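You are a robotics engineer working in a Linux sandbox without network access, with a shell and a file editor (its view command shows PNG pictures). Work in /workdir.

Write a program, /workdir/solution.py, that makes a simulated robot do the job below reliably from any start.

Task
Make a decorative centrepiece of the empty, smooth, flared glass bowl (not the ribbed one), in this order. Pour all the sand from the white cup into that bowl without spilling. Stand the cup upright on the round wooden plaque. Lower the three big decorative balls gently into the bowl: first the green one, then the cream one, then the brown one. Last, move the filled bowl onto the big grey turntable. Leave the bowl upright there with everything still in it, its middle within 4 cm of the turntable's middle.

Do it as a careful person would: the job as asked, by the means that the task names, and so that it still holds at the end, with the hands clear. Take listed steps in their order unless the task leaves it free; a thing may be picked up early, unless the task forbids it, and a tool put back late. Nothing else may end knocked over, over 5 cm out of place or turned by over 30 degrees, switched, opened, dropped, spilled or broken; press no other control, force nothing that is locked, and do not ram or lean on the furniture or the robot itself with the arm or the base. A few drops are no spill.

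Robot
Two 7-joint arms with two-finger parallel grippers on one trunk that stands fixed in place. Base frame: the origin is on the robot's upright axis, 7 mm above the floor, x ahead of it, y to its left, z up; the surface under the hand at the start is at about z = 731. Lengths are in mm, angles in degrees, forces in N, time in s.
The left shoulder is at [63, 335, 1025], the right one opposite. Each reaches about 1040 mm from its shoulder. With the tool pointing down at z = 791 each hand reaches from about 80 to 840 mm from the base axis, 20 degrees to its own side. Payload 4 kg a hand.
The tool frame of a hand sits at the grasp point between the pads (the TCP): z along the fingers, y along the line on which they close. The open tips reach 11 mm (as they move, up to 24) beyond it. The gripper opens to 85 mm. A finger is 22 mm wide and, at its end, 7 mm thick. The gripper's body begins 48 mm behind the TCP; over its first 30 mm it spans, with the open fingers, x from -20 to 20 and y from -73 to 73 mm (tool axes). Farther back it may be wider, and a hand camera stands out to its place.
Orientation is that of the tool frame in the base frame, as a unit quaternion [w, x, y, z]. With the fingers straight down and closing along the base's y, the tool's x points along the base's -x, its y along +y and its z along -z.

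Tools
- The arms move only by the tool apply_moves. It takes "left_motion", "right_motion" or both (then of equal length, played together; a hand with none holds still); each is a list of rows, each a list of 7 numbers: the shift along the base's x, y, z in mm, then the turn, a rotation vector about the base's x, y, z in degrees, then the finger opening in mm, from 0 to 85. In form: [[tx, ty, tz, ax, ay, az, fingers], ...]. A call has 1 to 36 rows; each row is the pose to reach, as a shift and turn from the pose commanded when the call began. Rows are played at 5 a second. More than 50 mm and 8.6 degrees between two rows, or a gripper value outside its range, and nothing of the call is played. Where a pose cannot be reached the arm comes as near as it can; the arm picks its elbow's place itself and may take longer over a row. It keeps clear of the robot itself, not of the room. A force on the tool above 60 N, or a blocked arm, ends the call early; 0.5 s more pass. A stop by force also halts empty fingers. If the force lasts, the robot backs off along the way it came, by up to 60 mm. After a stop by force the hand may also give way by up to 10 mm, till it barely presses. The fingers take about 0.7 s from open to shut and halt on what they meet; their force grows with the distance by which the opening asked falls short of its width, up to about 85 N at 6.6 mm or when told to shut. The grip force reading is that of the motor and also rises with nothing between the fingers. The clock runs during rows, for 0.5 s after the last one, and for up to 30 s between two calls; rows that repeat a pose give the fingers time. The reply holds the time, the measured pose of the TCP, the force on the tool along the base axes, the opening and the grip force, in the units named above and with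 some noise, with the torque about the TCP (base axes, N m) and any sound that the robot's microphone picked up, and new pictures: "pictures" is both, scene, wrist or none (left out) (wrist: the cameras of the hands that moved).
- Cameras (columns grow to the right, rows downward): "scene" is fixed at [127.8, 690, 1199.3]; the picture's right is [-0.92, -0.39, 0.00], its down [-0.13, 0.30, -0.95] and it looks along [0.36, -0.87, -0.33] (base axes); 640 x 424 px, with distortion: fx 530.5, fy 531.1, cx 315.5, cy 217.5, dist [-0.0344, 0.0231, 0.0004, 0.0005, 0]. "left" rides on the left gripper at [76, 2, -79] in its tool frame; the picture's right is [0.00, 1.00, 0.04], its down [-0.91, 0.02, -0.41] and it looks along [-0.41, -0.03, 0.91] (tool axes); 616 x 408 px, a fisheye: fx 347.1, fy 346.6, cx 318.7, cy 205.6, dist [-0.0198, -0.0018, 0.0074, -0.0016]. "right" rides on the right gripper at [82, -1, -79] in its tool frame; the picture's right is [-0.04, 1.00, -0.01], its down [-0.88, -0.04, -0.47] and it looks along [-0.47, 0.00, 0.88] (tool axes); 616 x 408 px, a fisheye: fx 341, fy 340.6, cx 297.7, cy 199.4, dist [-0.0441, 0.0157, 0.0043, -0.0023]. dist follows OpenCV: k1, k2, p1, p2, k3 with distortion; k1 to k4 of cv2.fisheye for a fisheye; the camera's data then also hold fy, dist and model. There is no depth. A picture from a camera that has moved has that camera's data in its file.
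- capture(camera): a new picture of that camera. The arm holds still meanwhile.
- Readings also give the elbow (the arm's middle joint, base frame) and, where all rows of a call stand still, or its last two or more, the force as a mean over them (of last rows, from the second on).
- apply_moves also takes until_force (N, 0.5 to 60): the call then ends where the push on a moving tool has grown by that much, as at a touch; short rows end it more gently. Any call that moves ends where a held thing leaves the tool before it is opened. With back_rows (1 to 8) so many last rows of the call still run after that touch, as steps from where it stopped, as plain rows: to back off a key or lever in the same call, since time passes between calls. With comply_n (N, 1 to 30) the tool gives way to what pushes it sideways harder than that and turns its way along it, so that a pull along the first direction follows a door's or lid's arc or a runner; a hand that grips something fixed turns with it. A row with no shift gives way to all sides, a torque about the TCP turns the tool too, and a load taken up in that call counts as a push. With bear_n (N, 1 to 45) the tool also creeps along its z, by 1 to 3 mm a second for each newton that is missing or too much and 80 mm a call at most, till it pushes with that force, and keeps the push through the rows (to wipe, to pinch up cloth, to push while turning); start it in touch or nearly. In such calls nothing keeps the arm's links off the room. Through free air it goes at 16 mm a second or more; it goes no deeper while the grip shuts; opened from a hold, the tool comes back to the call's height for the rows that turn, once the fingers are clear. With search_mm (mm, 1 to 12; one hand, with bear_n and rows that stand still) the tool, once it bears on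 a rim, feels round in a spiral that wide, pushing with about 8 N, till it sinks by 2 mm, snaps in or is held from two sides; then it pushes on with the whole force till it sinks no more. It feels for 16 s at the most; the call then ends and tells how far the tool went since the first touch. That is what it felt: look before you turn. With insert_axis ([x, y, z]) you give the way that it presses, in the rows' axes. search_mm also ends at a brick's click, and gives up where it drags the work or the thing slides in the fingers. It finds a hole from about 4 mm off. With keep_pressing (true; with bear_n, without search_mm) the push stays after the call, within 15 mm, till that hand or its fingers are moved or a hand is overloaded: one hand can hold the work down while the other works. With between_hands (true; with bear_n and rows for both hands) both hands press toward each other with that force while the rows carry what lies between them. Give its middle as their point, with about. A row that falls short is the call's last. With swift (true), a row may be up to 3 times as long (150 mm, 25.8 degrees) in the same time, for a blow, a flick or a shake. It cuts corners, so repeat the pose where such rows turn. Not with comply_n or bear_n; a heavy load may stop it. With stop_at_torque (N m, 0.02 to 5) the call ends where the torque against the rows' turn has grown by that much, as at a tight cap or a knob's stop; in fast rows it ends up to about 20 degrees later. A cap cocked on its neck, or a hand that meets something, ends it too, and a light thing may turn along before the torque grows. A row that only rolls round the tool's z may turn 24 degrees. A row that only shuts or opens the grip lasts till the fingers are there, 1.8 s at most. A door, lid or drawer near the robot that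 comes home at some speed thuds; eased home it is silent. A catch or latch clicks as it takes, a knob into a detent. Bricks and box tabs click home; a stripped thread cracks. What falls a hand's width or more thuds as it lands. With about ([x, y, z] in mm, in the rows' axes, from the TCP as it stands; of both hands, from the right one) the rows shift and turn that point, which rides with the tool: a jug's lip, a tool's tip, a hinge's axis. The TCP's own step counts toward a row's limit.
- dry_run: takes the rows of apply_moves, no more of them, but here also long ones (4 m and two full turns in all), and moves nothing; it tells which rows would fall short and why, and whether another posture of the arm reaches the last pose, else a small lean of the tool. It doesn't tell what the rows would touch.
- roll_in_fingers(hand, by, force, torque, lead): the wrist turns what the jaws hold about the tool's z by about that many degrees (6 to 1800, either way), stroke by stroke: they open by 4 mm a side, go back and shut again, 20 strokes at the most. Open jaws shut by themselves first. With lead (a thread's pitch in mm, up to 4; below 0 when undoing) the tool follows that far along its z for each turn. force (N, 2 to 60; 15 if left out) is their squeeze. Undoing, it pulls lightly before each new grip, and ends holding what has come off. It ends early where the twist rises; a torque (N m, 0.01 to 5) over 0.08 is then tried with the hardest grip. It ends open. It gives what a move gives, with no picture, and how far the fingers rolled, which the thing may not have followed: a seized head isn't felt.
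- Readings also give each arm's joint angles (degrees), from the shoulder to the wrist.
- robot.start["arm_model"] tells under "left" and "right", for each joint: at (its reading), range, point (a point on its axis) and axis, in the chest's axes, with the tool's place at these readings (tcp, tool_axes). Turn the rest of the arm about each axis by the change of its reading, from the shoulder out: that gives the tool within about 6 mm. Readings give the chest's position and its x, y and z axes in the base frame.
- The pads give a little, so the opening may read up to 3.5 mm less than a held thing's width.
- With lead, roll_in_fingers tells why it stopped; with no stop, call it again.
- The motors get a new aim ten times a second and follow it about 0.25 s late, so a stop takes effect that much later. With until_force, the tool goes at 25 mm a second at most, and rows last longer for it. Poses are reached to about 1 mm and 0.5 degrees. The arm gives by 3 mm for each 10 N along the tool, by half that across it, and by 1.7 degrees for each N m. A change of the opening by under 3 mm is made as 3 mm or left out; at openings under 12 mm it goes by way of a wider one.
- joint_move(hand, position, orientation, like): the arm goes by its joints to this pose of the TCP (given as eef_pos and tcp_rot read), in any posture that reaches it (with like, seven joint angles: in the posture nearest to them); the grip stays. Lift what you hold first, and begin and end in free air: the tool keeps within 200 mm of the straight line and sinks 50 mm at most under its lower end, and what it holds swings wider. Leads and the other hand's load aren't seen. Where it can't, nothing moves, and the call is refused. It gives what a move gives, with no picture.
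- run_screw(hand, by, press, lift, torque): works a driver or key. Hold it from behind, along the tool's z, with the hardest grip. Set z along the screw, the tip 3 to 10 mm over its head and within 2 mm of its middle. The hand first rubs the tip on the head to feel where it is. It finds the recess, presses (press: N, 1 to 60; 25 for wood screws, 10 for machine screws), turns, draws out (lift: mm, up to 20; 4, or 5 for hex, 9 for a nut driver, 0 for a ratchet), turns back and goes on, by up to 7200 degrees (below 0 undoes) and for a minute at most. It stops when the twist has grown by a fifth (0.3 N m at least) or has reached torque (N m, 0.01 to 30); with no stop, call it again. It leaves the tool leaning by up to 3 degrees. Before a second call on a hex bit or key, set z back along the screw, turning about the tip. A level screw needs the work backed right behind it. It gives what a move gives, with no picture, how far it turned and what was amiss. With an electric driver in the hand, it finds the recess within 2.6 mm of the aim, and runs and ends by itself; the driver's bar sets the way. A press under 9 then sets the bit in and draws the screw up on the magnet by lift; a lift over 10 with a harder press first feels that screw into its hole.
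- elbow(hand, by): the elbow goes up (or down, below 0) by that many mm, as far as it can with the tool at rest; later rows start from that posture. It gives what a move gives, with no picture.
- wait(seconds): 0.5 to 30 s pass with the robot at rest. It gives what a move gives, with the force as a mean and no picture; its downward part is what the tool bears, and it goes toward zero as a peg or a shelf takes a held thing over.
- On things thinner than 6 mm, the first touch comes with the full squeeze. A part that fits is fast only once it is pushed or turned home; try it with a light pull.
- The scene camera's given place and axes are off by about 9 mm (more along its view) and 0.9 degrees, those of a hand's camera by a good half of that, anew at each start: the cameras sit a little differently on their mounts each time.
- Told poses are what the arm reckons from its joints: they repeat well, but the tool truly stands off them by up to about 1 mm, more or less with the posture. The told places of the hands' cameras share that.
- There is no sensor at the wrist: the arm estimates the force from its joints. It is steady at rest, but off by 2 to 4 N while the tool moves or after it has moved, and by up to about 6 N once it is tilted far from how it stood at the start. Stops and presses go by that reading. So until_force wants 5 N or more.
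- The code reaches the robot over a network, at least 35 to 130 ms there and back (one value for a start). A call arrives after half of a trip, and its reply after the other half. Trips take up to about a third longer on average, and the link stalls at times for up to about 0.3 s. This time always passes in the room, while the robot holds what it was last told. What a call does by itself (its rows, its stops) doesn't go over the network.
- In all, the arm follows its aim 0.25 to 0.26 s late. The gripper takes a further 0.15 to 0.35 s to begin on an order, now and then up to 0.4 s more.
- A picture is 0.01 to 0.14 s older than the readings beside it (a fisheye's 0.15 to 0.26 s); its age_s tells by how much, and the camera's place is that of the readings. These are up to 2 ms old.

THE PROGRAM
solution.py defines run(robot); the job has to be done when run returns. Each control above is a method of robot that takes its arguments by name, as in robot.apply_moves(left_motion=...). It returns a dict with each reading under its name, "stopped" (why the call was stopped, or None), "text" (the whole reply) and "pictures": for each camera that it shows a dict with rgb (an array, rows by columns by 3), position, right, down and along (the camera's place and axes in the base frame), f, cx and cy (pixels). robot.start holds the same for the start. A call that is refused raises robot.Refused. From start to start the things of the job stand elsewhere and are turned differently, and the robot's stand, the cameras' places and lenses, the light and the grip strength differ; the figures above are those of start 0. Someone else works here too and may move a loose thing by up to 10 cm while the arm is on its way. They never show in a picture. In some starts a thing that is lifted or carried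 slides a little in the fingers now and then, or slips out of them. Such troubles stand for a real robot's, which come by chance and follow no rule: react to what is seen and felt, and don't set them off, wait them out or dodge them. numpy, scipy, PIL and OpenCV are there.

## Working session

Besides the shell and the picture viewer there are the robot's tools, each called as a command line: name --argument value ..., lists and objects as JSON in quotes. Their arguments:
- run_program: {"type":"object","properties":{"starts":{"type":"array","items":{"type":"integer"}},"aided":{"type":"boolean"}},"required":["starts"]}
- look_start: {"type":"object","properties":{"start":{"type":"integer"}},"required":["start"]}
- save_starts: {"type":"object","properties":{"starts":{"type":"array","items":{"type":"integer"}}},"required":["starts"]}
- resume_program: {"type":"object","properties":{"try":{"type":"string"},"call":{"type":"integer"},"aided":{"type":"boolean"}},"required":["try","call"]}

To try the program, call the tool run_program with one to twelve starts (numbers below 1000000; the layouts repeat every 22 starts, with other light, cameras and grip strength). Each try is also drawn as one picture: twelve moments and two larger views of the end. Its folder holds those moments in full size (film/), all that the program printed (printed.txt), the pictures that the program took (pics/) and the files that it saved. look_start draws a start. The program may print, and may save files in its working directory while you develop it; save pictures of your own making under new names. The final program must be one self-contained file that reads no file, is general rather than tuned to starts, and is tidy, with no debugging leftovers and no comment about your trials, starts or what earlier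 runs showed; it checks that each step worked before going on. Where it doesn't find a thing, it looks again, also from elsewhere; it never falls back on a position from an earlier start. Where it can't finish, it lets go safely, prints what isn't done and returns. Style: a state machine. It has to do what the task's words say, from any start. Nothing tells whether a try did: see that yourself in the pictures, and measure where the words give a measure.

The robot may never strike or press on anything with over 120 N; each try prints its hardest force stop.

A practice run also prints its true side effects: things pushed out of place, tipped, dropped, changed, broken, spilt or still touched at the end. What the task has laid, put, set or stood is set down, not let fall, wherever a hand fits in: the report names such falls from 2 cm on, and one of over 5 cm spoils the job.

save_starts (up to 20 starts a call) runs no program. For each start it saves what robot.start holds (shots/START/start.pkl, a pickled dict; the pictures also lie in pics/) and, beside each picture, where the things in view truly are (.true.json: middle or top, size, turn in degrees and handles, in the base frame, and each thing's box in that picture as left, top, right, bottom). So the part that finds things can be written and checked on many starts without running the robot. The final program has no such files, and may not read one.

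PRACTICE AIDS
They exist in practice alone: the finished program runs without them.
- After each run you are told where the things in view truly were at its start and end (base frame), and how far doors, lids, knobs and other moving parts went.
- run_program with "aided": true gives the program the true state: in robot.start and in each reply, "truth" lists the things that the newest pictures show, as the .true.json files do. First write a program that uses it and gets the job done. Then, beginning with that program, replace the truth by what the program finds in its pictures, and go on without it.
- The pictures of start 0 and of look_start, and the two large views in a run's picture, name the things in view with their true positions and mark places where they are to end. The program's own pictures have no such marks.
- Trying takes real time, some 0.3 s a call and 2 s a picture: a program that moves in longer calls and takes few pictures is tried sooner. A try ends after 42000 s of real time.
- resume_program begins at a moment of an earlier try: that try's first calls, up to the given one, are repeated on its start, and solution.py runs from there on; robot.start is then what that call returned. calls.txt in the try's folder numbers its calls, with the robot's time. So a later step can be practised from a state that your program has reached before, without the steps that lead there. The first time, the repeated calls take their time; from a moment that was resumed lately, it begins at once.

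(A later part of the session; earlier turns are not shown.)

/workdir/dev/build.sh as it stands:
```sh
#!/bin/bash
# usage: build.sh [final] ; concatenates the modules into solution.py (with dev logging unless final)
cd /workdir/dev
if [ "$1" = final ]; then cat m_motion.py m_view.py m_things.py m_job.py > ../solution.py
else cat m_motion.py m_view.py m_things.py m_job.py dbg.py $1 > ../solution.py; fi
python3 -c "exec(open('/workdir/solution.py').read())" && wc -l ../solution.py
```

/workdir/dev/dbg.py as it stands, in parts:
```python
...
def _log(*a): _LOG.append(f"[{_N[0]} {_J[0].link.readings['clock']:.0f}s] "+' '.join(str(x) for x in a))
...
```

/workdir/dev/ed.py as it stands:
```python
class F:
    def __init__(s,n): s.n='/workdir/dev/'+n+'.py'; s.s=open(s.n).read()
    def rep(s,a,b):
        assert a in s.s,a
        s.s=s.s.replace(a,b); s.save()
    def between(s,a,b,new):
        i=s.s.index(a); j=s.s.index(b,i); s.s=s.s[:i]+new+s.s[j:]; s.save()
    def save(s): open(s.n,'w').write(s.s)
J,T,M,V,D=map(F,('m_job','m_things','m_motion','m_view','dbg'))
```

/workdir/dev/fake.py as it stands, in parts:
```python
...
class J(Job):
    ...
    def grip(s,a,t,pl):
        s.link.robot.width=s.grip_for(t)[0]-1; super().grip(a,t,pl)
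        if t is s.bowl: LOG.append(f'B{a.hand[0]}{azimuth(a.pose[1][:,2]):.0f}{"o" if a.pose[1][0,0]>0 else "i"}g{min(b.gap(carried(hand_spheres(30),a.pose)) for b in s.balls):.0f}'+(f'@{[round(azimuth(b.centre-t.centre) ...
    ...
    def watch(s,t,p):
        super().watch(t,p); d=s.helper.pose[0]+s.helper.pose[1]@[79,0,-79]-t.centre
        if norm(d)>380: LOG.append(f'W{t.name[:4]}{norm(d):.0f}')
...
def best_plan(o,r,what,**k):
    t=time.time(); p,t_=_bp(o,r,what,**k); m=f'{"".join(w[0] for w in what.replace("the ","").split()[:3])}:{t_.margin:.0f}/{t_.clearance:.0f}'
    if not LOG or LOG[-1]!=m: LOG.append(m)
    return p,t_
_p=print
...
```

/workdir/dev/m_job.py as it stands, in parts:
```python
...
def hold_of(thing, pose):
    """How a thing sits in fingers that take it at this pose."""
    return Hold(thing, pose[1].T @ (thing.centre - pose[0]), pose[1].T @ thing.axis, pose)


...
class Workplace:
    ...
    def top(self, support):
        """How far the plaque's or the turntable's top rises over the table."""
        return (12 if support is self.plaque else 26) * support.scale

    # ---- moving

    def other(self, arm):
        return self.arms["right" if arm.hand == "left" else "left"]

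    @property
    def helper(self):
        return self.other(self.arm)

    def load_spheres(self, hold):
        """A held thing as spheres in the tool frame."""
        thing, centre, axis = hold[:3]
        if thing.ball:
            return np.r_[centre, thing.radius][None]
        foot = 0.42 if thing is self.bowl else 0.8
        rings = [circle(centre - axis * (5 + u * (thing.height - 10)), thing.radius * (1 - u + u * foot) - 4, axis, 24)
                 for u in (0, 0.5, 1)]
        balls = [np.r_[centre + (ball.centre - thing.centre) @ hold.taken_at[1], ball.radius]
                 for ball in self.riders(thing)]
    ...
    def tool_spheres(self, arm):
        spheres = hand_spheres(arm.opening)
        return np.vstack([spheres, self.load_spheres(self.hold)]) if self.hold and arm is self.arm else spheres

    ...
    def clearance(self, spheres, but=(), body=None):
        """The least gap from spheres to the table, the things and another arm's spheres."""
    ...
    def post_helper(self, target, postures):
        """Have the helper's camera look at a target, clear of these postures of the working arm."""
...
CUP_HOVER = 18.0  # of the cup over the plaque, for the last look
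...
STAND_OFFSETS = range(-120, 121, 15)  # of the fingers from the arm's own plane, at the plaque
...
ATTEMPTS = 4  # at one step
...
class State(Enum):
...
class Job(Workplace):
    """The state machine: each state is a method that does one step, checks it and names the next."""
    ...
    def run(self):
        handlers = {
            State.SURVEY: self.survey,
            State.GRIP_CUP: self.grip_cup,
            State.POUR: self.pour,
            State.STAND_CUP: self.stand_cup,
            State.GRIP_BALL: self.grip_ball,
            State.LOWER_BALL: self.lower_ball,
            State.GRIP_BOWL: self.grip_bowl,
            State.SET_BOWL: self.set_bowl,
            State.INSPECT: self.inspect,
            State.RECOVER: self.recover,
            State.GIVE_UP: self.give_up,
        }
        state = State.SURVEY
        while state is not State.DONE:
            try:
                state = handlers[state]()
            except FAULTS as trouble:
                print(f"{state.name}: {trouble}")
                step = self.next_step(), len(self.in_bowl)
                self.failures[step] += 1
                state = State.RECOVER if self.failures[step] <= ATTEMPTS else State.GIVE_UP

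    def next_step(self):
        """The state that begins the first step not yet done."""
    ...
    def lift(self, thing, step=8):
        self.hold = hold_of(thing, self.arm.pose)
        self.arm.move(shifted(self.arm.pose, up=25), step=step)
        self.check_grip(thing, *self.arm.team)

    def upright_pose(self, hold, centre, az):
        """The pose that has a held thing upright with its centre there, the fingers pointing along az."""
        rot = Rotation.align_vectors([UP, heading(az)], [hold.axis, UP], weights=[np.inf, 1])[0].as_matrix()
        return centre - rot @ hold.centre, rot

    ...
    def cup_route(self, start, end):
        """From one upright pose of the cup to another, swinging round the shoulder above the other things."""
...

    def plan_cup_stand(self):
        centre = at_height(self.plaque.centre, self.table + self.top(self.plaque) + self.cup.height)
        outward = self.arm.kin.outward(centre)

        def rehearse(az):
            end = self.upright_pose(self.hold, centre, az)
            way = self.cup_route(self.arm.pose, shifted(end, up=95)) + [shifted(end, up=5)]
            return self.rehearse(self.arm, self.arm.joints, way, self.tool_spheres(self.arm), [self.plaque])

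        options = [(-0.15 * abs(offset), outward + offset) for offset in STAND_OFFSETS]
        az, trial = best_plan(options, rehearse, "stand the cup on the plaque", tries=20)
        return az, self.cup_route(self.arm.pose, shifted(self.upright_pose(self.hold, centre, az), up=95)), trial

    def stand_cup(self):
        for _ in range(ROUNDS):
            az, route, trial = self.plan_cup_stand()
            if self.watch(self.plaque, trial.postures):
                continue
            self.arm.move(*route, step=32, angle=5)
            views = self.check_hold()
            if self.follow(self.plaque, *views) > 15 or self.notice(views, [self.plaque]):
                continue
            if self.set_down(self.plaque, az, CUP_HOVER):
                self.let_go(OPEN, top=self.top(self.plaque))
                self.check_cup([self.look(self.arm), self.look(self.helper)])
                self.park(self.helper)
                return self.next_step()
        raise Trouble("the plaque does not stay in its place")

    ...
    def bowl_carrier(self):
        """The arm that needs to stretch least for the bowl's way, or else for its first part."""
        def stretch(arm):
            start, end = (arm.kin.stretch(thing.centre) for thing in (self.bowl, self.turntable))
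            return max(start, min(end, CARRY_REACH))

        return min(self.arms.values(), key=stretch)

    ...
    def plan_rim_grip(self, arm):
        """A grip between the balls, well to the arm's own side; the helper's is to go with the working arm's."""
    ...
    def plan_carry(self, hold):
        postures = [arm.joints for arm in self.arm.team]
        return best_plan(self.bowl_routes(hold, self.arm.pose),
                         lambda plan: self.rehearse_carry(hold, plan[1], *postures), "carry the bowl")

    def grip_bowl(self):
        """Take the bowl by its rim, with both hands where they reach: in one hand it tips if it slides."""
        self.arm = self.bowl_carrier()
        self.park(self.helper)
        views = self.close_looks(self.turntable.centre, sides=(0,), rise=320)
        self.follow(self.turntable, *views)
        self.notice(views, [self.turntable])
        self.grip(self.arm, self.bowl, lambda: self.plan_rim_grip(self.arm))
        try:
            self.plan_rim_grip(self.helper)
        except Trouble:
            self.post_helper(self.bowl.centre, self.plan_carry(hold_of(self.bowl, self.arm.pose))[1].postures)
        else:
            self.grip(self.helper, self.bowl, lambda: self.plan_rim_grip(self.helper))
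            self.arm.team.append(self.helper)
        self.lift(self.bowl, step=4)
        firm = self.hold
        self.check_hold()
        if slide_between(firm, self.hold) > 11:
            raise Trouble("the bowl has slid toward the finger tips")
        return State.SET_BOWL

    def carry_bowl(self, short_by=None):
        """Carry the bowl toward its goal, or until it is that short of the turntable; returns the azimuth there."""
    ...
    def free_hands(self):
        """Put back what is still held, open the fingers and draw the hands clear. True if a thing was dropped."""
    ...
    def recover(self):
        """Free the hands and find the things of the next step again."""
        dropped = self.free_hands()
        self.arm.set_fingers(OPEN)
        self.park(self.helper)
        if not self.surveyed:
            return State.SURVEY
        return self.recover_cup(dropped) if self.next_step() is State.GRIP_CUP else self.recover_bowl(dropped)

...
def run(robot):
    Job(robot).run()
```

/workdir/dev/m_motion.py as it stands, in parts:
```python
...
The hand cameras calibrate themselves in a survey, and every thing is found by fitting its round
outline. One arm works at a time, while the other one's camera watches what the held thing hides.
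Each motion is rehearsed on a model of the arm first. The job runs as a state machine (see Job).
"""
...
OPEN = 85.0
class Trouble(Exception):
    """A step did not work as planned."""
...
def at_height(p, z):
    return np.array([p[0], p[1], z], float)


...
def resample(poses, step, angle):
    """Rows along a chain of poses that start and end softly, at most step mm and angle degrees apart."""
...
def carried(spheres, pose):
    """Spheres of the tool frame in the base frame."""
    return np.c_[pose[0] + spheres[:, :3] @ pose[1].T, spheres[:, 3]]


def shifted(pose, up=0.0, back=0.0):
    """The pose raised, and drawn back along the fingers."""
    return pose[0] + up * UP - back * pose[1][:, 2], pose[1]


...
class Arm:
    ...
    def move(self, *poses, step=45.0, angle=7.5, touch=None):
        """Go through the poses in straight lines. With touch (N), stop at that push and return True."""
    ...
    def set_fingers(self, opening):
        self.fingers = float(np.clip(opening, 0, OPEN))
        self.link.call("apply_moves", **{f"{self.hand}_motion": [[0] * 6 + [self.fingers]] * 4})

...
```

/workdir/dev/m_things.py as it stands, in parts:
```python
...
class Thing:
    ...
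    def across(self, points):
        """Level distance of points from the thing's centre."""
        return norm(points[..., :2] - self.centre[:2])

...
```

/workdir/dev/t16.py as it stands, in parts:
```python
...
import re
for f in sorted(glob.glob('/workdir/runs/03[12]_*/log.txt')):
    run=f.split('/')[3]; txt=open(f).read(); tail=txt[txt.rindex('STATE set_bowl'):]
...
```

run_program --starts '[1022,1017,1020,1023]' --aided true

```text
start 1022: the program ran to its end; ended at 505 s after 258 calls; force stops 0; side effects: none; picture: runs/046_start1022/film.png
truly, at the start (base frame, mm): sand cup middle [615.0, 269.0, 847.0], turned -105.0 degrees; flared bowl middle [804.0, 61.0, 852.0], turned -96.0 degrees; round wooden plaque middle [417.0, -363.0, 809.0], turned 50.0 degrees; decorative ball middle [601.0, 119.0, 838.0], turned 50.0 degrees; decorative ball middle [458.0, 70.0, 838.0], turned 35.0 degrees; decorative ball middle [461.0, -75.0, 838.0], turned -20.0 degrees; turntable top [756.0, -286.0, 831.0], turned -96.0 degrees
truly, at the end (base frame, mm): sand cup middle [419.0, -362.0, 860.0], turned -137.0 degrees; flared bowl middle [756.0, -286.0, 880.0], turned -99.0 degrees; round wooden plaque middle [417.0, -363.0, 809.0], turned 50.0 degrees; decorative ball middle [749.0, -303.0, 880.0], turned 52.0 degrees; decorative ball middle [772.0, -249.0, 921.0], turned 133.0 degrees; decorative ball middle [795.0, -316.0, 934.0], turned -5.0 degrees; turntable top [756.0, -286.0, 831.0], turned -95.0 degrees
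truly, parts that move: turntable plate turns from 0 (shut) to 360 (open) degrees: 0 at the start, 0 to 2.6 on the way, 1.4 at the end; black can trigger turns from 0 (shut) to 17 (open) degrees: -0 at the start, -0 to -0 on the way, -0 at the end; loaded glue stick slides from 0 (shut) to 106 (open) mm: 31.7 at the start, 31.7 to 31.7 on the way, 31.7 at the end; wire stand turns from 0 (shut) to 60 (open) degrees: 0.3 at the start, 0.3 to 0.3 on the way, 0.3 at the end; glue gun trigger turns from 0 (shut) to 18 (open) degrees: -0 at the start, -0 to -0 on the way, -0 at the end; outlet switch turns from -14 (shut) to 14 (open) degrees: 14 at the start, 14 to 14 on the way, 14 at the end
The centrepiece is done; the bowl stands 1 mm from the turntable's middle.

start 1017: the program ran to its end; ended at 854 s after 330 calls; force stops 0; side effects: sand cup tipped; picture: runs/046_start1017/film.png
truly, at the start (base frame, mm): sand cup middle [410.0, 395.0, 830.0], turned -67.0 degrees; flared bowl middle [685.0, 126.0, 835.0], turned -104.0 degrees; round wooden plaque middle [545.0, -314.0, 792.0], turned -118.0 degrees; decorative ball middle [497.0, 216.0, 821.0], turned 143.0 degrees; decorative ball middle [461.0, 48.0, 821.0], turned -151.0 degrees; decorative ball middle [494.0, -128.0, 821.0], turned -73.0 degrees; turntable top [774.0, -163.0, 814.0], turned -86.0 degrees
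truly, at the end (base frame, mm): sand cup middle [402.0, -186.0, 35.0], turned 166.0 degrees; flared bowl middle [685.0, 126.0, 835.0], turned -104.0 degrees; round wooden plaque middle [545.0, -314.0, 792.0], turned -118.0 degrees; decorative ball middle [497.0, 216.0, 821.0], turned 143.0 degrees; decorative ball middle [461.0, 48.0, 821.0], turned -151.0 degrees; decorative ball middle [494.0, -128.0, 821.0], turned -73.0 degrees; turntable top [774.0, -163.0, 814.0], turned -86.0 degrees
truly, parts that move: black can trigger turns from 0 (shut) to 17 (open) degrees: -0 at the start, -0 to -0 on the way, -0 at the end; turntable plate turns from 0 (shut) to 360 (open) degrees: 0 at the start, 0 to 0 on the way, 0 at the end; outlet switch turns from -14 (shut) to 14 (open) degrees: 14 at the start, 14 to 14 on the way, 14 at the end; loaded glue stick slides from 0 (shut) to 103 (open) mm: 31 at the start, 31 to 31 on the way, 31 at the end; wire stand turns from 0 (shut) to 60 (open) degrees: -0 at the start, -0 to -0 on the way, -0 at the end; glue gun trigger turns from 0 (shut) to 18 (open) degrees: -0 at the start, -0 to -0 on the way, -0 at the end
STAND_CUP: stopped in row 19 (left hand): the held thing left the tool; the commanded pose is now the measured one
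RECOVER: the cup is nowhere to be seen
RECOVER: the cup is nowhere to be seen
RECOVER: the cup is nowhere to be seen
RECOVER: the cup is nowhere to be seen
Not done: stand the cup on the plaque; lower the green ball into the bowl; lower the cream ball into the bowl; lower the brown ball into the bowl; move the bowl onto the turntable

start 1020: the program ran to its end; ended at 487 s after 265 calls; force stops 0; side effects: none; picture: runs/046_start1020/film.png
truly, at the start (base frame, mm): sand cup middle [567.0, 251.0, 840.0], turned -110.0 degrees; flared bowl middle [742.0, 49.0, 845.0], turned -94.0 degrees; round wooden plaque middle [377.0, -431.0, 802.0], turned -166.0 degrees; decorative ball middle [546.0, 125.0, 831.0], turned 41.0 degrees; decorative ball middle [368.0, 64.0, 831.0], turned 86.0 degrees; decorative ball middle [427.0, -198.0, 831.0], turned 56.0 degrees; turntable top [707.0, -300.0, 824.0], turned -94.0 degrees
truly, at the end (base frame, mm): sand cup middle [380.0, -436.0, 853.0], turned -121.0 degrees; flared bowl middle [706.0, -302.0, 873.0], turned -94.0 degrees; round wooden plaque middle [377.0, -431.0, 802.0], turned -166.0 degrees; decorative ball middle [704.0, -319.0, 870.0], turned 22.0 degrees; decorative ball middle [720.0, -265.0, 914.0], turned 30.0 degrees; decorative ball middle [747.0, -330.0, 926.0], turned 76.0 degrees; turntable top [707.0, -300.0, 824.0], turned -91.0 degrees
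truly, parts that move: black can trigger turns from 0 (shut) to 17 (open) degrees: -0 at the start, -0 to -0 on the way, -0 at the end; turntable plate turns from 0 (shut) to 360 (open) degrees: -0 at the start, -0.4 to 2.6 on the way, 2.6 at the end; wire stand turns from 0 (shut) to 60 (open) degrees: 0.3 at the start, 0.3 to 0.3 on the way, 0.3 at the end; glue gun trigger turns from 0 (shut) to 18 (open) degrees: -0 at the start, -0 to -0 on the way, -0 at the end; loaded glue stick slides from 0 (shut) to 106 (open) mm: 31.7 at the start, 31.7 to 31.7 on the way, 31.7 at the end; outlet switch turns from -14 (shut) to 14 (open) degrees: 14 at the start, 14 to 14 on the way, 14 at the end
The centrepiece is done; the bowl stands 3 mm from the turntable's middle.

start 1023: the program ran to its end; ended at 556 s after 309 calls; force stops 0; side effects: none; picture: runs/046_start1023/film.png
truly, at the start (base frame, mm): sand cup middle [488.0, 452.0, 837.0], turned -139.0 degrees; flared bowl middle [810.0, 96.0, 842.0], turned -87.0 degrees; round wooden plaque middle [496.0, -350.0, 799.0], turned -100.0 degrees; decorative ball middle [589.0, 237.0, 828.0], turned -176.0 degrees; decorative ball middle [536.0, -49.0, 828.0], turned 0.0 degrees; decorative ball middle [576.0, -170.0, 828.0], turned 167.0 degrees; turntable top [817.0, -250.0, 821.0], turned -87.0 degrees
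truly, at the end (base frame, mm): sand cup middle [497.0, -351.0, 850.0], turned -135.0 degrees; flared bowl middle [818.0, -249.0, 869.0], turned -89.0 degrees; round wooden plaque middle [496.0, -350.0, 799.0], turned -100.0 degrees; decorative ball middle [816.0, -267.0, 868.0], turned 162.0 degrees; decorative ball middle [826.0, -211.0, 910.0], turned -60.0 degrees; decorative ball middle [862.0, -271.0, 922.0], turned 178.0 degrees; turntable top [817.0, -250.0, 821.0], turned -91.0 degrees
truly, parts that move: turntable plate turns from 0 (shut) to 360 (open) degrees: -0 at the start, -4.4 to -0 on the way, -4.4 at the end; black can trigger turns from 0 (shut) to 17 (open) degrees: -0 at the start, -0 to -0 on the way, -0 at the end; loaded glue stick slides from 0 (shut) to 104 (open) mm: 31.2 at the start, 31.2 to 31.2 on the way, 31.2 at the end; wire stand turns from 0 (shut) to 60 (open) degrees: 0.3 at the start, 0.3 to 0.3 on the way, 0.3 at the end; glue gun trigger turns from 0 (shut) to 18 (open) degrees: -0 at the start, -0 to -0 on the way, -0 at the end; outlet switch turns from -14 (shut) to 14 (open) degrees: 14 at the start, 14 to 14 on the way, 14 at the end
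STAND_CUP: stopped in row 7 (left hand): the held thing left the tool; the commanded pose is now the measured one
The centrepiece is done; the bowl stands 2 mm from the turntable's middle.
```

```bash
cd /workdir; cp dev/m_*.py bak/; for r in runs/046_start1022 runs/046_start1023; do echo == $r; sed -n '/STATE grip_bowl/,/STATE inspect/p' $r/log.txt | grep -E "held|both|lowered|TRUE|sight turn|closed" | sed 's/ q\[[^]]*\]//g; s/ q \[[^]]*\]//; s/  */ /g' | cut -c1-130; done; echo; grep -H "left the tool" runs/0[1-4]*/log.txt | grep '!' | sed "s#runs/##; s#/log.txt##; s/! apply_moves//; s/stopped in//; s/: the held thing left the tool//; s/  */ /g" | cut -c1-170; grep -B12 -A8 "left the tool'" runs/046_start1017/log.txt | grep -v find | sed 's/  */ /g' | cut -c1-170 | head -20
```

```text
== runs/046_start1022
[193 380s] sight turntable 0.83 moved 0.5 err [-1.3 -0.6 -3. ]
[205 400s] closed right flared bowl 3.0 0.0 4.3 55.7 az 70
[217 420s] both l F[-2. 0. -1.] T0.8 op 3.7 r F[1. 0. 3.] T0.5 op 4.3
[217 420s] closed left flared bowl 3.0 0.0 3.7 54.9 az -50
[218 422s] both l F[ -1. 1. -10.] T0.9 op 3.7 r F[ 2. -0. 0.] T0.4 op 4.3
[222 424s] held flared bowl v [62, 63] 0.42 d [0.3 0.8 0.2] tilt 0.5 err [-0.5 -2.3 -0.1] truetilt 1 op 4.3 55.5
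[223 428s] both l F[ -1. 0. -10.] T1.0 op 3.7 r F[ 2. -0. 0.] T0.3 op 4.3
[224 432s] both l F[ -1. 0. -10.] T1.1 op 3.7 r F[2. 1. 0.] T0.5 op 4.3
[228 435s] held flared bowl v [64, 65] 0.44 d [-0.7 0.8 0.6] tilt 0.9 err [-1.4 -1.4 0.1] truetilt 1 op 4.3 56.3
[229 437s] both l F[ -1. -1. -10.] T1.1 op 3.7 r F[ 2. 1. -0.] T0.4 op 4.3
[230 441s] both l F[-0. -2. -8.] T1.0 op 3.7 r F[ 1. 3. -0.] T0.7 op 4.3
[231 442s] both l F[-1. -1. -8.] T0.8 op 3.7 r F[ 1. 2. -1.] T0.6 op 4.3
[235 444s] held flared bowl v [66, 67] 0.45 d [-1.2 0.6 0.9] tilt 0.5 err [-1.3 -0.7 -0.2] truetilt 1 op 4.3 56.2
[235 444s] sight turntable 0.64 moved 0.7 err [-0.9 -1.2 -3. ]
[236 448s] both l F[-0. -1. -7.] T1.1 op 3.7 r F[2. 2. 0.] T0.9 op 4.3
[237 450s] both l F[-1. -1. -1.] T0.7 op 3.7 r F[-1. 2. 11.] T0.7 op 4.3
[237 450s] lowered [0.5 0.1 1.1] F [-0.8 2.1 10.6] rel bowl [ -47.9 -344.3 129.5]
== runs/046_start1023
[243 444s] sight turntable 0.69 moved 0.7 err [-0.9 -0.2 -4.9]
[255 461s] closed right flared bowl 3.0 0.0 3.9 53.3 az 70
[267 479s] both l F[-2. 2. 2.] T1.0 op 3.6 r F[1. 1. 2.] T0.2 op 3.9
[267 479s] closed left flared bowl 3.0 0.0 3.6 52.8 az -40
[268 481s] both l F[-4. 0. -8.] T0.6 op 3.6 r F[ 1. 0. -2.] T0.2 op 3.9
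[272 483s] held flared bowl v [75, 76] 0.45 d [-1.9 -0.1 1.5] tilt 1.9 err [-1.6 -0.7 -4.1] truetilt 1 op 3.9 53.7
[273 486s] both l F[-4. -1. -8.] T1.1 op 3.6 r F[ 1. 0. -0.] T0.2 op 3.9
[274 491s] both l F[-4. 2. -7.] T0.8 op 3.6 r F[ 1. 1. -1.] T0.4 op 3.9
[278 493s] held flared bowl v [77, 78] 0.45 d [0.6 0.3 0.6] tilt 0.5 err [-0.2 -0.1 -4.4] truetilt 1 op 3.9 53.3
[279 495s] both l F[-4. 2. -7.] T0.8 op 3.6 r F[ 1. 0. -1.] T0.4 op 3.9
[280 499s] both l F[ 0. -2. -3.] T1.1 op 3.6 r F[ 0. 2. -4.] T0.5 op 3.9
[281 500s] both l F[-2. 1. -5.] T0.8 op 3.6 r F[ 2. 1. -4.] T0.5 op 3.9
[285 502s] held flared bowl v [79, 80] 0.43 d [-0.4 0.5 0.9] tilt 0.1 err [-0.1 1. -4.1] truetilt 1 op 3.9 53.3
[285 502s] sight turntable 0.72 moved 0.5 err [-1. -0.7 -4.9]
[286 506s] both l F[-1. -0. -4.] T1.0 op 3.6 r F[ 0. 0. -2.] T0.6 op 3.9
[287 508s] both l F[-1. -1. -2.] T1.1 op 3.6 r F[0. 1. 5.] T0.3 op 3.9
[287 508s] lowered [ 0.8 -0.3 -1.5] F [0. 1.1 4.9] rel bowl [ 9.7 -344.8 125.6]

010_start3:[70 169s] ['heard: thud', ' row 20 (left hand); the commanded pose is now the measured one'] [427.2, -289.9, 996.8] [0.4, 2.4, -0.6] 68.7
012_start8:[79 171s] [' row 10 (left hand)'] [ 370.1 -417.9 870.3] [ 0.1 -1.5 2.8] 71.6
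018_start3:[54 268s] [' row 6 (right hand)'] [ 426.9 -293.2 916.7] [ 0.3 -0.5 -0.2] 68.7
019_start16:[64 169s] [' row 23 (left hand)'] [694.3 39.4 929.6] [-2.2 1.7 -2.7] 65.3
023_start11:[56 136s] ['heard: thud', ' row 12 (left hand)'] [800.6 100.9 994.3] [ 1.1 -0.7 -2.2] 60.7
030_start118:[77 174s] [' row 5 (left hand)'] [ 373.5 -422.2 885.2] [3.3 0. 3.1] 70.9
033_start45:[69 161s] ['heard: thud', ' row 18 (left hand)'] [ 494.7 -285.5 978.4] [-2.9 -2. 0.6] 56.8
046_start1017:[67 168s] ['heard: thud', ' row 19 (left hand)'] [ 539. -306.1 974.9] [-1.6 1.5 1.6] 69.3
046_start1023:[72 173s] [' row 7 (left hand)'] [ 491.3 -343.7 892.1] [-2.3 0.3 0.9] 70.3
[50 128s] sight flared bowl 0.64 moved 0.1 err [ 0.2 0.5 -0. ]
[53 134s] sight flared bowl 0.79 moved 0.1 err [ 0.1 0.5 -0. ]
[54 140s] TRUE slid white cup apply_moves [ 4.9 -1.1 0.7] tilt 112 op 71.6 12.9
[63 159s] held white cup v [16, 17] 0.61 d [ 4.2 0.6 -0.3] tilt 2.2 err [-0.9 -0.6 -0.1] truetilt 2 op 71.6 12.4
[63 159s] sand v 16 0.000
[63 159s] sand v 17 1.000
[63 159s] STATE stand_cup
[63 159s] plan stand the cup on the plaque margin 16 clear 27 qend [ 49. 53. -6. 88. -8. -19. 11.] 0.0s
[66 164s] sight wooden plaque 0.76 moved 1.7 err [-0.8 -0.8 2. ]
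[67 168s] ! apply_moves ['heard: thud', 'stopped in row 19 (left hand): the held thing left the tool'] [ 539. -306.1 974.9] [-1.6 1.5 1.6] 69.3
[67 168s] TRUE slid white cup apply_moves [-80.2 39.1 101.4] tilt 83 op 69.3 0.0
[67 168s] PRINT STAND_CUP: stopped in row 19 (left hand): the held thing left the tool; the commanded pose is now the measured one
[67 168s] STATE recover
[68 170s] TRUE slid white cup wait [-163.9 226.2 32.3] tilt 83 op 69.3 0.1
[69 172s] ! apply_moves ['heard: thud'] [ 539.1 -306. 974.9] [-1. -0.4 1.9] 85.3
[69 172s] TRUE moved sand cup apply_moves [ 368. -205. 35.] by 694 tcp [ 539. -306. 975.]
[70 176s] TRUE moved sand cup joint_move [ 402. -186. 35.] by 39 tcp [ 539. -306. 975.]
```

```bash
cd /workdir/dev; python3 - <<'E'
from ed import *
J.between('    def plan_cup_stand(self):','    def stand_cup(self):','''    def descent(self, way, lowest):
        """The way, sloping down to that height as soon as the things below allow: the load then can't fall far."""
        poses, tool = resample(way, 25, 9), self.tool_spheres(self.arm)

        def needed(p, rot):
            z = p[2]
            while z > lowest and self.clearance(carried(tool, (at_height(p, z - 8), rot)), [self.plaque]) > 28:
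                z -= 8
            return max(z, lowest)

        heights = np.maximum.accumulate([needed(*pose) for pose in poses[::-1]])[::-1]
        places = [p[:2] for p, _ in poses]
        heights = (heights - 1.5 * cdist(places, places)).max(1)
        return [(at_height(p, z), rot) for (p, rot), z in zip([way[0], *poses, way[-1]], [heights[0], *heights, lowest])]

    def plan_cup_stand(self):
        centre = at_height(self.plaque.centre, self.table + self.top(self.plaque) + self.cup.height)
        outward = self.arm.kin.outward(centre)

        def route(az):
            end = self.upright_pose(self.hold, centre, az)
            return self.descent(self.cup_route(self.arm.pose, shifted(end, up=95)), end[0][2] + 2 * CUP_HOVER)

        def rehearse(az):
            way = [*route(az), shifted(self.upright_pose(self.hold, centre, az), up=5)]
            return self.rehearse(self.arm, self.arm.joints, way, self.tool_spheres(self.arm), [self.plaque])

        options = [(-0.15 * abs(offset), outward + offset) for offset in STAND_OFFSETS]
        az, trial = best_plan(options, rehearse, "stand the cup on the plaque", tries=20)
        return az, route(az), trial

''')
J.rep('''            self.arm.move(*route, step=32, angle=5)
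''','''            self.arm.move(*route, step=22, angle=4)
''')
E
cat > t18.py <<'E'
from fake import *
from fake import _p
class K(J):
    def plan_cup_stand(s):
        az,r,t=super().plan_cup_stand(); f=[(s.plaque.across(p+R@s.hold.centre),(p+R@s.hold.centre)[2]-s.cup.height-s.table) for p,R in r][::-1]
        d,z=np.array(f).T; _p(s.n,np.interp([400,300,200,150,100,50,10],d,z).round(),round(t.clearance),round(t.margin)); return az,r,t
    def grip_ball(s): return State.DONE
for n in range(22): K(n).run()
E
python3 t18.py; awk 'length>120' m_*.py
```

```text
0 [123.  91.  91.  91.  83.  48.  48.] 23 16
1 [122.  90.  90.  90.  83.  49.  49.] 26 31
2 [123.  99.  99.  76.  48.  48.  48.] 27 26
3 [122.  98.  98.  90.  49.  49.  49.] 23 20
4 [106. 106. 106.  91.  50.  49.  49.] 23 23
5 [122.  98.  98.  98.  50.  49.  49.] 26 13
6 [123.  99.  99.  99.  83.  48.  48.] 27 21
7 [58. 58. 49. 49. 49. 49. 49.] 23 19
8 [98. 98. 90. 51. 49. 49. 49.] 23 29
9 [123.  99.  99.  99.  99.  48.  48.] 27 32
10 [71. 49. 49. 49. 49. 49. 49.] 23 33
11 [118. 106. 106.  99.  52.  49.  49.] 24 34
12 [122. 115.  49.  49.  49.  49.  49.] 23 17
13 [122.  98.  50.  50.  49.  49.  49.] 26 17
14 [80. 66. 66. 49. 49. 49. 49.] 26 32
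15 [121.  99.  99.  92.  51.  48.  48.] 27 24
16 [123.  93.  59.  59.  49.  48.  48.] 24 19
17 [115. 115.  59.  59.  47.  47.  47.] 24 28
18 [122.  98.  98.  98.  76.  49.  49.] 26 32
19 [123.  81.  48.  48.  48.  48.  48.] 27 10
20 [119.  99.  99.  69.  48.  48.  48.] 27 24
21 [115. 115.  47.  47.  47.  47.  47.] 26 20
        return [(at_height(p, z), rot) for (p, rot), z in zip([way[0], *poses, way[-1]], [heights[0], *heights, lowest])]
```

```bash
cd /workdir/dev; python3 - <<'E'
from ed import *
J.rep('''        poses, tool = resample(way, 25, 9), self.tool_spheres(self.arm)
''','''        poses, tool = [way[0], *resample(way, 25, 9)], self.tool_spheres(self.arm)
''')
J.rep('''zip([way[0], *poses, way[-1]], [heights[0], *heights, lowest])]''','''zip([*poses, way[-1]], [*heights, lowest])]''')
J.between('    def grip_bowl(self):','        self.arm = self.bowl_carrier()','''    def helper_can_carry(self):
        """Whether the helper has a grip on the bowl that is still worth trying."""
        try:
            self.plan_rim_grip(self.helper)
        except Trouble:
            return False
        return self.failures[self.progress] < ATTEMPTS - 1

    def grip_bowl(self):
        """Take the bowl by its rim, with both hands where they reach: in one hand it tips if it slides."""
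''')
J.between('''        try:
            self.plan_rim_grip(self.helper)
        except Trouble:
            self.post_helper''','        self.lift(self.bowl, step=4)','''        if self.helper_can_carry():
            self.grip(self.helper, self.bowl, lambda: self.plan_rim_grip(self.helper))
            self.arm.team.append(self.helper)
        else:
            self.post_helper(self.bowl.centre, self.plan_carry(hold_of(self.bowl, self.arm.pose))[1].postures)
''')
J.rep('''                step = self.next_step(), len(self.in_bowl)
                self.failures[step] += 1
                state = State.RECOVER if self.failures[step] <= ATTEMPTS else State.GIVE_UP
''','''                self.failures[self.progress] += 1
                state = State.RECOVER if self.failures[self.progress] <= ATTEMPTS else State.GIVE_UP
''')
J.rep('''    @property
    def next_ball(self):''','''    @property
    def progress(self):
        return self.next_step(), len(self.in_bowl)

    @property
    def next_ball(self):''')
J.rep('''        dropped = self.free_hands()
        self.arm.set_fingers(OPEN)
''','''        dropped = self.free_hands()
        for arm in self.arms.values():
            arm.set_fingers(OPEN)
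''')
M.rep('''outline. One arm works at a time, while the other one's camera watches what the held thing hides.
Each motion is rehearsed on a model of the arm first. The job runs as a state machine (see Job).''','''outline. One arm works while the other one's camera watches what the held thing hides; the filled
bowl is carried in both hands. Each motion is rehearsed on a model of the arm first. The job runs
as a state machine (see Job).''')
E
cat > drop4.py <<'E'

_rng=np.random.default_rng()
_sb=Job.set_bowl; _sc=Job.stand_cup; _BD=[True,True]
def _stand(self):
    if _BD[1]:
        _BD[1]=False
        az,route,trial=self.plan_cup_stand(); self.watch(self.plaque,trial.postures); k=len(route)-_rng.integers(0,6); self.arm.move(*route[:k],step=22,angle=4); _log('DROP way',k,len(route))
        self.arm.set_fingers(OPEN); raise Trouble('cup dropped by hook')
    return _sc(self)
def _set(self):
    if _BD[0]:
        _BD[0]=False
        self.carry_bowl(short_by=_rng.choice([1,170])); a=self.arm.team[_rng.integers(len(self.arm.team))]; team=self.arm.team; self.arm.team=[self.arm]
        a.set_fingers(30); a.move(shifted(a.pose,back=45),step=10); a.set_fingers(0); self.arm.team=team; raise Trouble(f'bowl let go by hook, {a.hand}')
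    return _sb(self)
Job.set_bowl=_set; Job.stand_cup=_stand
E
python3 fake.py 100 'range(22)' 2 q; ./build.sh drop4.py
```

```text
2 moved flared bowl [-57.   5.] gc:12/47 p:12/24 sco:16/27 ggb:21/13 lgb:29/52 gcb:49/23 lcb:51/56 gbb:47/32 lbb:47/41 Wflar537 gbw:34/49 Br70og11@[-100, 54, -51] gbw:15/23 Bl-60og10 cb:15/26 SET_BOWL: there is no clear way to carry the bowl | mm 12 calls 94 looks 66 4s
2147 ../solution.py
```

run_program --starts '[57,60,63,64,68]' --aided true

```text
start 57: the program ran to its end; ended at 715 s after 377 calls; force stops 0; side effects: none; picture: runs/047_start57/film.png
truly, at the start (base frame, mm): sand cup middle [511.0, 484.0, 816.0], turned -79.0 degrees; flared bowl middle [725.0, 158.0, 820.0], turned -88.0 degrees; round wooden plaque middle [495.0, -227.0, 778.0], turned -96.0 degrees; decorative ball middle [537.0, 276.0, 807.0], turned -111.0 degrees; decorative ball middle [406.0, 199.0, 807.0], turned -179.0 degrees; decorative ball middle [453.0, -50.0, 807.0], turned -38.0 degrees; turntable top [725.0, -182.0, 799.0], turned -88.0 degrees
truly, at the end (base frame, mm): sand cup middle [495.0, -228.0, 828.0], turned 172.0 degrees; flared bowl middle [726.0, -184.0, 847.0], turned -90.0 degrees; round wooden plaque middle [495.0, -228.0, 778.0], turned -96.0 degrees; decorative ball middle [723.0, -202.0, 848.0], turned -109.0 degrees; decorative ball middle [733.0, -146.0, 887.0], turned 93.0 degrees; decorative ball middle [769.0, -204.0, 899.0], turned -24.0 degrees; turntable top [725.0, -182.0, 799.0], turned -93.0 degrees
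truly, parts that move: turntable plate turns from 0 (shut) to 360 (open) degrees: 0 at the start, -5 to 0 on the way, -5 at the end; outlet switch turns from -14 (shut) to 14 (open) degrees: 14 at the start, 14 to 14 on the way, 14 at the end; black can trigger turns from 0 (shut) to 17 (open) degrees: -0 at the start, -0 to -0 on the way, -0 at the end; loaded glue stick slides from 0 (shut) to 102 (open) mm: 30.7 at the start, 30.7 to 30.7 on the way, 30.7 at the end; wire stand turns from 0 (shut) to 60 (open) degrees: 0.3 at the start, 0.3 to 0.3 on the way, 0.3 at the end; glue gun trigger turns from 0 (shut) to 18 (open) degrees: -0 at the start, -0 to -0 on the way, -0 at the end
STAND_CUP: cup dropped by hook
SET_BOWL: bowl let go by hook, left
The centrepiece is done; the bowl stands 3 mm from the turntable's middle.

start 60: the program ran to its end; ended at 863 s after 404 calls; force stops 0; side effects: none; picture: runs/047_start60/film.png
truly, at the start (base frame, mm): sand cup middle [463.0, 268.0, 785.0], turned -7.0 degrees; flared bowl middle [697.0, 50.0, 789.0], turned -90.0 degrees; round wooden plaque middle [508.0, -320.0, 749.0], turned 59.0 degrees; decorative ball middle [511.0, 66.0, 776.0], turned 67.0 degrees; decorative ball middle [379.0, -47.0, 776.0], turned 159.0 degrees; decorative ball middle [433.0, -182.0, 776.0], turned 72.0 degrees; turntable top [687.0, -272.0, 770.0], turned -90.0 degrees; black can trigger middle [798.0, 152.0, 938.0], turned to -0.0 degrees (shut 0.0, open 17.0)
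truly, at the end (base frame, mm): sand cup middle [506.0, -314.0, 797.0], turned 24.0 degrees; flared bowl middle [697.0, 50.0, 789.0], turned -90.0 degrees; round wooden plaque middle [508.0, -320.0, 749.0], turned 59.0 degrees; decorative ball middle [511.0, 66.0, 776.0], turned 67.0 degrees; decorative ball middle [379.0, -47.0, 776.0], turned 159.0 degrees; decorative ball middle [433.0, -182.0, 776.0], turned 72.0 degrees; turntable top [687.0, -272.0, 770.0], turned -90.0 degrees
truly, parts that move: black can trigger turns from 0 (shut) to 17 (open) degrees: -0 at the start, -0 to -0 on the way, -0 at the end; turntable plate turns from 0 (shut) to 360 (open) degrees: 0 at the start, 0 to 0 on the way, 0 at the end; outlet switch turns from -14 (shut) to 14 (open) degrees: 14 at the start, 14 to 14 on the way, 14 at the end; loaded glue stick slides from 0 (shut) to 97 (open) mm: 29.1 at the start, 29.1 to 29.1 on the way, 29.1 at the end; wire stand turns from 0 (shut) to 60 (open) degrees: -0 at the start, -0 to -0 on the way, -0 at the end; glue gun trigger turns from 0 (shut) to 18 (open) degrees: -0 at the start, -0 to -0 on the way, -0 at the end
STAND_CUP: cup dropped by hook
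RECOVER: the wooden plaque is nowhere to be seen
RECOVER: the wooden plaque is nowhere to be seen
RECOVER: the wooden plaque is nowhere to be seen
RECOVER: the wooden plaque is nowhere to be seen
Not done: stand the cup on the plaque; lower the green ball into the bowl; lower the cream ball into the bowl; lower the brown ball into the bowl; move the bowl onto the turntable

start 63: the program ran to its end; ended at 748 s after 380 calls; force stops 0; side effects: none; picture: runs/047_start63/film.png
truly, at the start (base frame, mm): sand cup middle [502.0, 228.0, 761.0], turned -7.0 degrees; flared bowl middle [689.0, 175.0, 766.0], turned -83.0 degrees; round wooden plaque middle [514.0, -214.0, 727.0], turned -75.0 degrees; decorative ball middle [533.0, 130.0, 753.0], turned 35.0 degrees; decorative ball middle [402.0, 66.0, 753.0], turned -112.0 degrees; decorative ball middle [437.0, -41.0, 753.0], turned 78.0 degrees; turntable top [713.0, -136.0, 747.0], turned -83.0 degrees; black can trigger middle [794.0, 267.0, 910.0], turned to -0.0 degrees (shut 0.0, open 17.0); ribbed bowl middle [664.0, 373.0, 763.0], turned -83.0 degrees; bag of wooden balls middle [669.0, 394.0, 737.0], its own corners [[612.0, 347.0, 735.0], [675.0, 321.0, 731.0], [723.0, 428.0, 761.0], [659.0, 455.0, 765.0]], 86% lying open
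truly, at the end (base frame, mm): sand cup middle [514.0, -214.0, 773.0], turned -123.0 degrees; flared bowl middle [714.0, -134.0, 791.0], turned -81.0 degrees; round wooden plaque middle [514.0, -215.0, 727.0], turned -75.0 degrees; decorative ball middle [715.0, -152.0, 792.0], turned 61.0 degrees; decorative ball middle [710.0, -99.0, 827.0], turned -138.0 degrees; decorative ball middle [758.0, -140.0, 837.0], turned 107.0 degrees; turntable top [713.0, -136.0, 747.0], turned -84.0 degrees
truly, parts that move: black can trigger turns from 0 (shut) to 17 (open) degrees: -0 at the start, -0 to -0 on the way, -0 at the end; turntable plate turns from 0 (shut) to 360 (open) degrees: -0 at the start, -1.6 to 1.3 on the way, -0.7 at the end; outlet switch turns from -14 (shut) to 14 (open) degrees: 14 at the start, 14 to 14 on the way, 14 at the end; loaded glue stick slides from 0 (shut) to 94 (open) mm: 28.2 at the start, 28.2 to 28.2 on the way, 28.2 at the end; glue gun trigger turns from 0 (shut) to 18 (open) degrees: -0 at the start, -0 to -0 on the way, -0 at the end; wire stand turns from 0 (shut) to 60 (open) degrees: 0 at the start, 0 to 0 on the way, 0 at the end; gold can trigger turns from 0 (shut) to 17 (open) degrees: -0 at the start, -0 to -0 on the way, -0 at the end
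STAND_CUP: cup dropped by hook
SET_BOWL: bowl let go by hook, left
The centrepiece is done; the bowl stands 3 mm from the turntable's middle.

start 64: the program ran to its end; ended at 700 s after 357 calls; force stops 0; side effects: none; picture: runs/047_start64/film.png
truly, at the start (base frame, mm): sand cup middle [495.0, 259.0, 772.0], turned -111.0 degrees; flared bowl middle [700.0, -7.0, 776.0], turned 172.0 degrees; round wooden plaque middle [366.0, -404.0, 736.0], turned 110.0 degrees; decorative ball middle [533.0, 104.0, 763.0], turned -85.0 degrees; decorative ball middle [431.0, 83.0, 763.0], turned 95.0 degrees; decorative ball middle [458.0, -197.0, 763.0], turned -120.0 degrees; turntable top [681.0, -269.0, 757.0], turned -94.0 degrees
truly, at the end (base frame, mm): sand cup middle [367.0, -407.0, 783.0], turned -82.0 degrees; flared bowl middle [680.0, -268.0, 802.0], turned -175.0 degrees; round wooden plaque middle [366.0, -404.0, 736.0], turned 110.0 degrees; decorative ball middle [694.0, -256.0, 802.0], turned -49.0 degrees; decorative ball middle [678.0, -306.0, 842.0], turned 105.0 degrees; decorative ball middle [644.0, -250.0, 845.0], turned -48.0 degrees; turntable top [681.0, -269.0, 757.0], turned -93.0 degrees
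truly, parts that move: turntable plate turns from 0 (shut) to 360 (open) degrees: -0 at the start, -1.7 to 0.4 on the way, 0.2 at the end; black can trigger turns from 0 (shut) to 17 (open) degrees: -0 at the start, -0 to -0 on the way, -0 at the end; loaded glue stick slides from 0 (shut) to 97 (open) mm: 29 at the start, 29 to 29 on the way, 29 at the end; glue gun trigger turns from 0 (shut) to 18 (open) degrees: -0 at the start, -0 to -0 on the way, -0 at the end; wire stand turns from 0 (shut) to 60 (open) degrees: 0 at the start, 0 to 0 on the way, 0 at the end; outlet switch turns from -14 (shut) to 14 (open) degrees: 14 at the start, 14 to 14 on the way, 14 at the end; gold can trigger turns from 0 (shut) to 17 (open) degrees: -0 at the start, -0 to -0 on the way, -0 at the end
STAND_CUP: cup dropped by hook
SET_BOWL: bowl let go by hook, right
The centrepiece is done; the bowl stands 1 mm from the turntable's middle.

start 68: the program ran to its end; ended at 737 s after 377 calls; force stops 0; side effects: none; picture: runs/047_start68/film.png
truly, at the start (base frame, mm): sand cup middle [425.0, 90.0, 788.0], turned 12.0 degrees; flared bowl middle [675.0, -70.0, 792.0], turned 178.0 degrees; round wooden plaque middle [495.0, -464.0, 752.0], turned -25.0 degrees; decorative ball middle [549.0, 77.0, 779.0], turned -20.0 degrees; decorative ball middle [459.0, -91.0, 779.0], turned -79.0 degrees; decorative ball middle [498.0, -245.0, 779.0], turned -5.0 degrees; turntable top [716.0, -337.0, 772.0], turned -94.0 degrees
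truly, at the end (base frame, mm): sand cup middle [494.0, -466.0, 799.0], turned -83.0 degrees; flared bowl middle [716.0, -336.0, 818.0], turned -166.0 degrees; round wooden plaque middle [494.0, -465.0, 752.0], turned -25.0 degrees; decorative ball middle [710.0, -354.0, 821.0], turned -13.0 degrees; decorative ball middle [725.0, -300.0, 856.0], turned -128.0 degrees; decorative ball middle [756.0, -357.0, 867.0], turned 8.0 degrees; turntable top [716.0, -337.0, 772.0], turned -91.0 degrees
truly, parts that move: turntable plate turns from 0 (shut) to 360 (open) degrees: 0 at the start, 0 to 3 on the way, 3 at the end; loaded glue stick slides from 0 (shut) to 97 (open) mm: 29.2 at the start, 29.2 to 29.2 on the way, 29.2 at the end; wire stand turns from 0 (shut) to 60 (open) degrees: 0 at the start, 0 to 0 on the way, 0 at the end; glue gun trigger turns from 0 (shut) to 18 (open) degrees: -0 at the start, -0 to -0 on the way, -0 at the end; black can trigger turns from 0 (shut) to 17 (open) degrees: -0 at the start, -0 to -0 on the way, -0 at the end; outlet switch turns from -14 (shut) to 14 (open) degrees: 14 at the start, 14 to 14 on the way, 14 at the end
STAND_CUP: cup dropped by hook
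SET_BOWL: bowl let go by hook, left
The centrepiece is done; the bowl stands 0 mm from the turntable's middle.
```

```bash
cd /workdir; dev/build.sh final; cp dev/m_*.py bak/; for r in runs/047_*; do echo == $r; grep -E "DROP|dropped v|closed .* flared|TRUE slid flared" $r/log.txt | sed 's/ q \[[^]]*\]//; s/  */ /g; s/\[(array.*//; s/flared bowl//' | cut -c1-90 | tr '\n' ';'; echo; done
```

```text
2044 ../solution.py
== runs/047_start57
[67 171s] DROP way 18 23;[82 198s] dropped v [19, 20, 21] 0.82 [ 548.5 -111.7 807.3] [24. 50.6 10.8] tilt 79 [([548;[252 482s] closed right  3.0 0.0 4.0 50.8 az 70;[264 501s] closed left  3.0 0.0 3.5 50.3 az -40;[324 612s] closed right  3.0 0.0 3.5 50.0 az 70;[336 633s] closed left  3.0 0.0 4.5 51.4 az -30;
== runs/047_start60
[67 167s] DROP way 22 23;[82 192s] dropped v [19, 20, 21] 0.94 [ 505.5 -316.2 796.7] [-0.3 0.9 57. ] tilt 1 [([506.;[165 363s] dropped v [45, 46, 47] 0.92 [ 505.4 -316.2 796.8] [-0.5 1.5 57. ] tilt 2 [([506;[248 534s] dropped v [71, 72, 73] 0.94 [ 506.4 -316.3 796.4] [-0.5 1.4 57. ] tilt 2 [([506;[331 704s] dropped v [97, 98, 99] 0.94 [ 505.9 -316.3 796. ] [-0.2 0.8 57. ] tilt 1 [([506;
== runs/047_start63
[73 195s] DROP way 18 23;[88 222s] dropped v [21, 22, 23] 0.73 [ 519.3 -133.1 766.6] [-0.8 14.6 55.1] tilt 15 [([51;[256 513s] closed left  3.0 0.0 3.1 43.8 az -20;[268 532s] closed right  3.0 0.0 3.1 45.0 az 70;[277 548s] TRUE slid  apply_moves [ 1.2 -1.9 46. ] tilt 2 op 29.9 0.1;[281 558s] TRUE slid  apply_moves [ 4.5 21.2 -19.1] tilt 5 op 0.0 39.9;[282 561s] TRUE slid  apply_moves [ 1.1 8.9 -9.5] tilt 6 op 0.0 39.7;[327 646s] closed left  3.0 0.0 4.1 46.0 az -10;[339 666s] closed right  3.0 0.0 3.7 45.5 az 70;
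== runs/047_start64
[67 170s] DROP way 25 26;[82 196s] dropped v [19, 20, 21] 0.93 [ 371. -408.3 786.8] [ 1.2 1. 57. ] tilt 2 [([372.0,;[251 465s] closed right  3.0 0.0 3.6 60.2 az -20;[260 491s] TRUE slid  apply_moves [-0.9 45. 43.1] tilt 0 op 30.0 0.0;[261 493s] TRUE slid  apply_moves [-0.2 0.4 44.9] tilt 0 op 30.0 0.1;[303 586s] closed right  3.0 0.0 4.0 61.0 az 0;[315 611s] closed left  3.0 0.0 3.3 59.5 az -100;
== runs/047_start68
[67 173s] DROP way 20 25;[82 200s] dropped v [19, 20, 21] 0.85 [ 492.2 -357.3 777.2] [15.4 54.3 7.8] tilt 82 [([492;[251 487s] closed right  3.0 0.0 4.3 91.9 az 70;[263 508s] closed left  3.0 0.0 4.0 91.5 az -60;[278 542s] TRUE slid  apply_moves [11.3 -3.3 -4.6] tilt 0 op 12.9 0.0;[323 626s] closed right  3.0 0.0 4.0 91.8 az 60;[335 646s] closed left  3.0 0.0 4.0 91.5 az -49;
```

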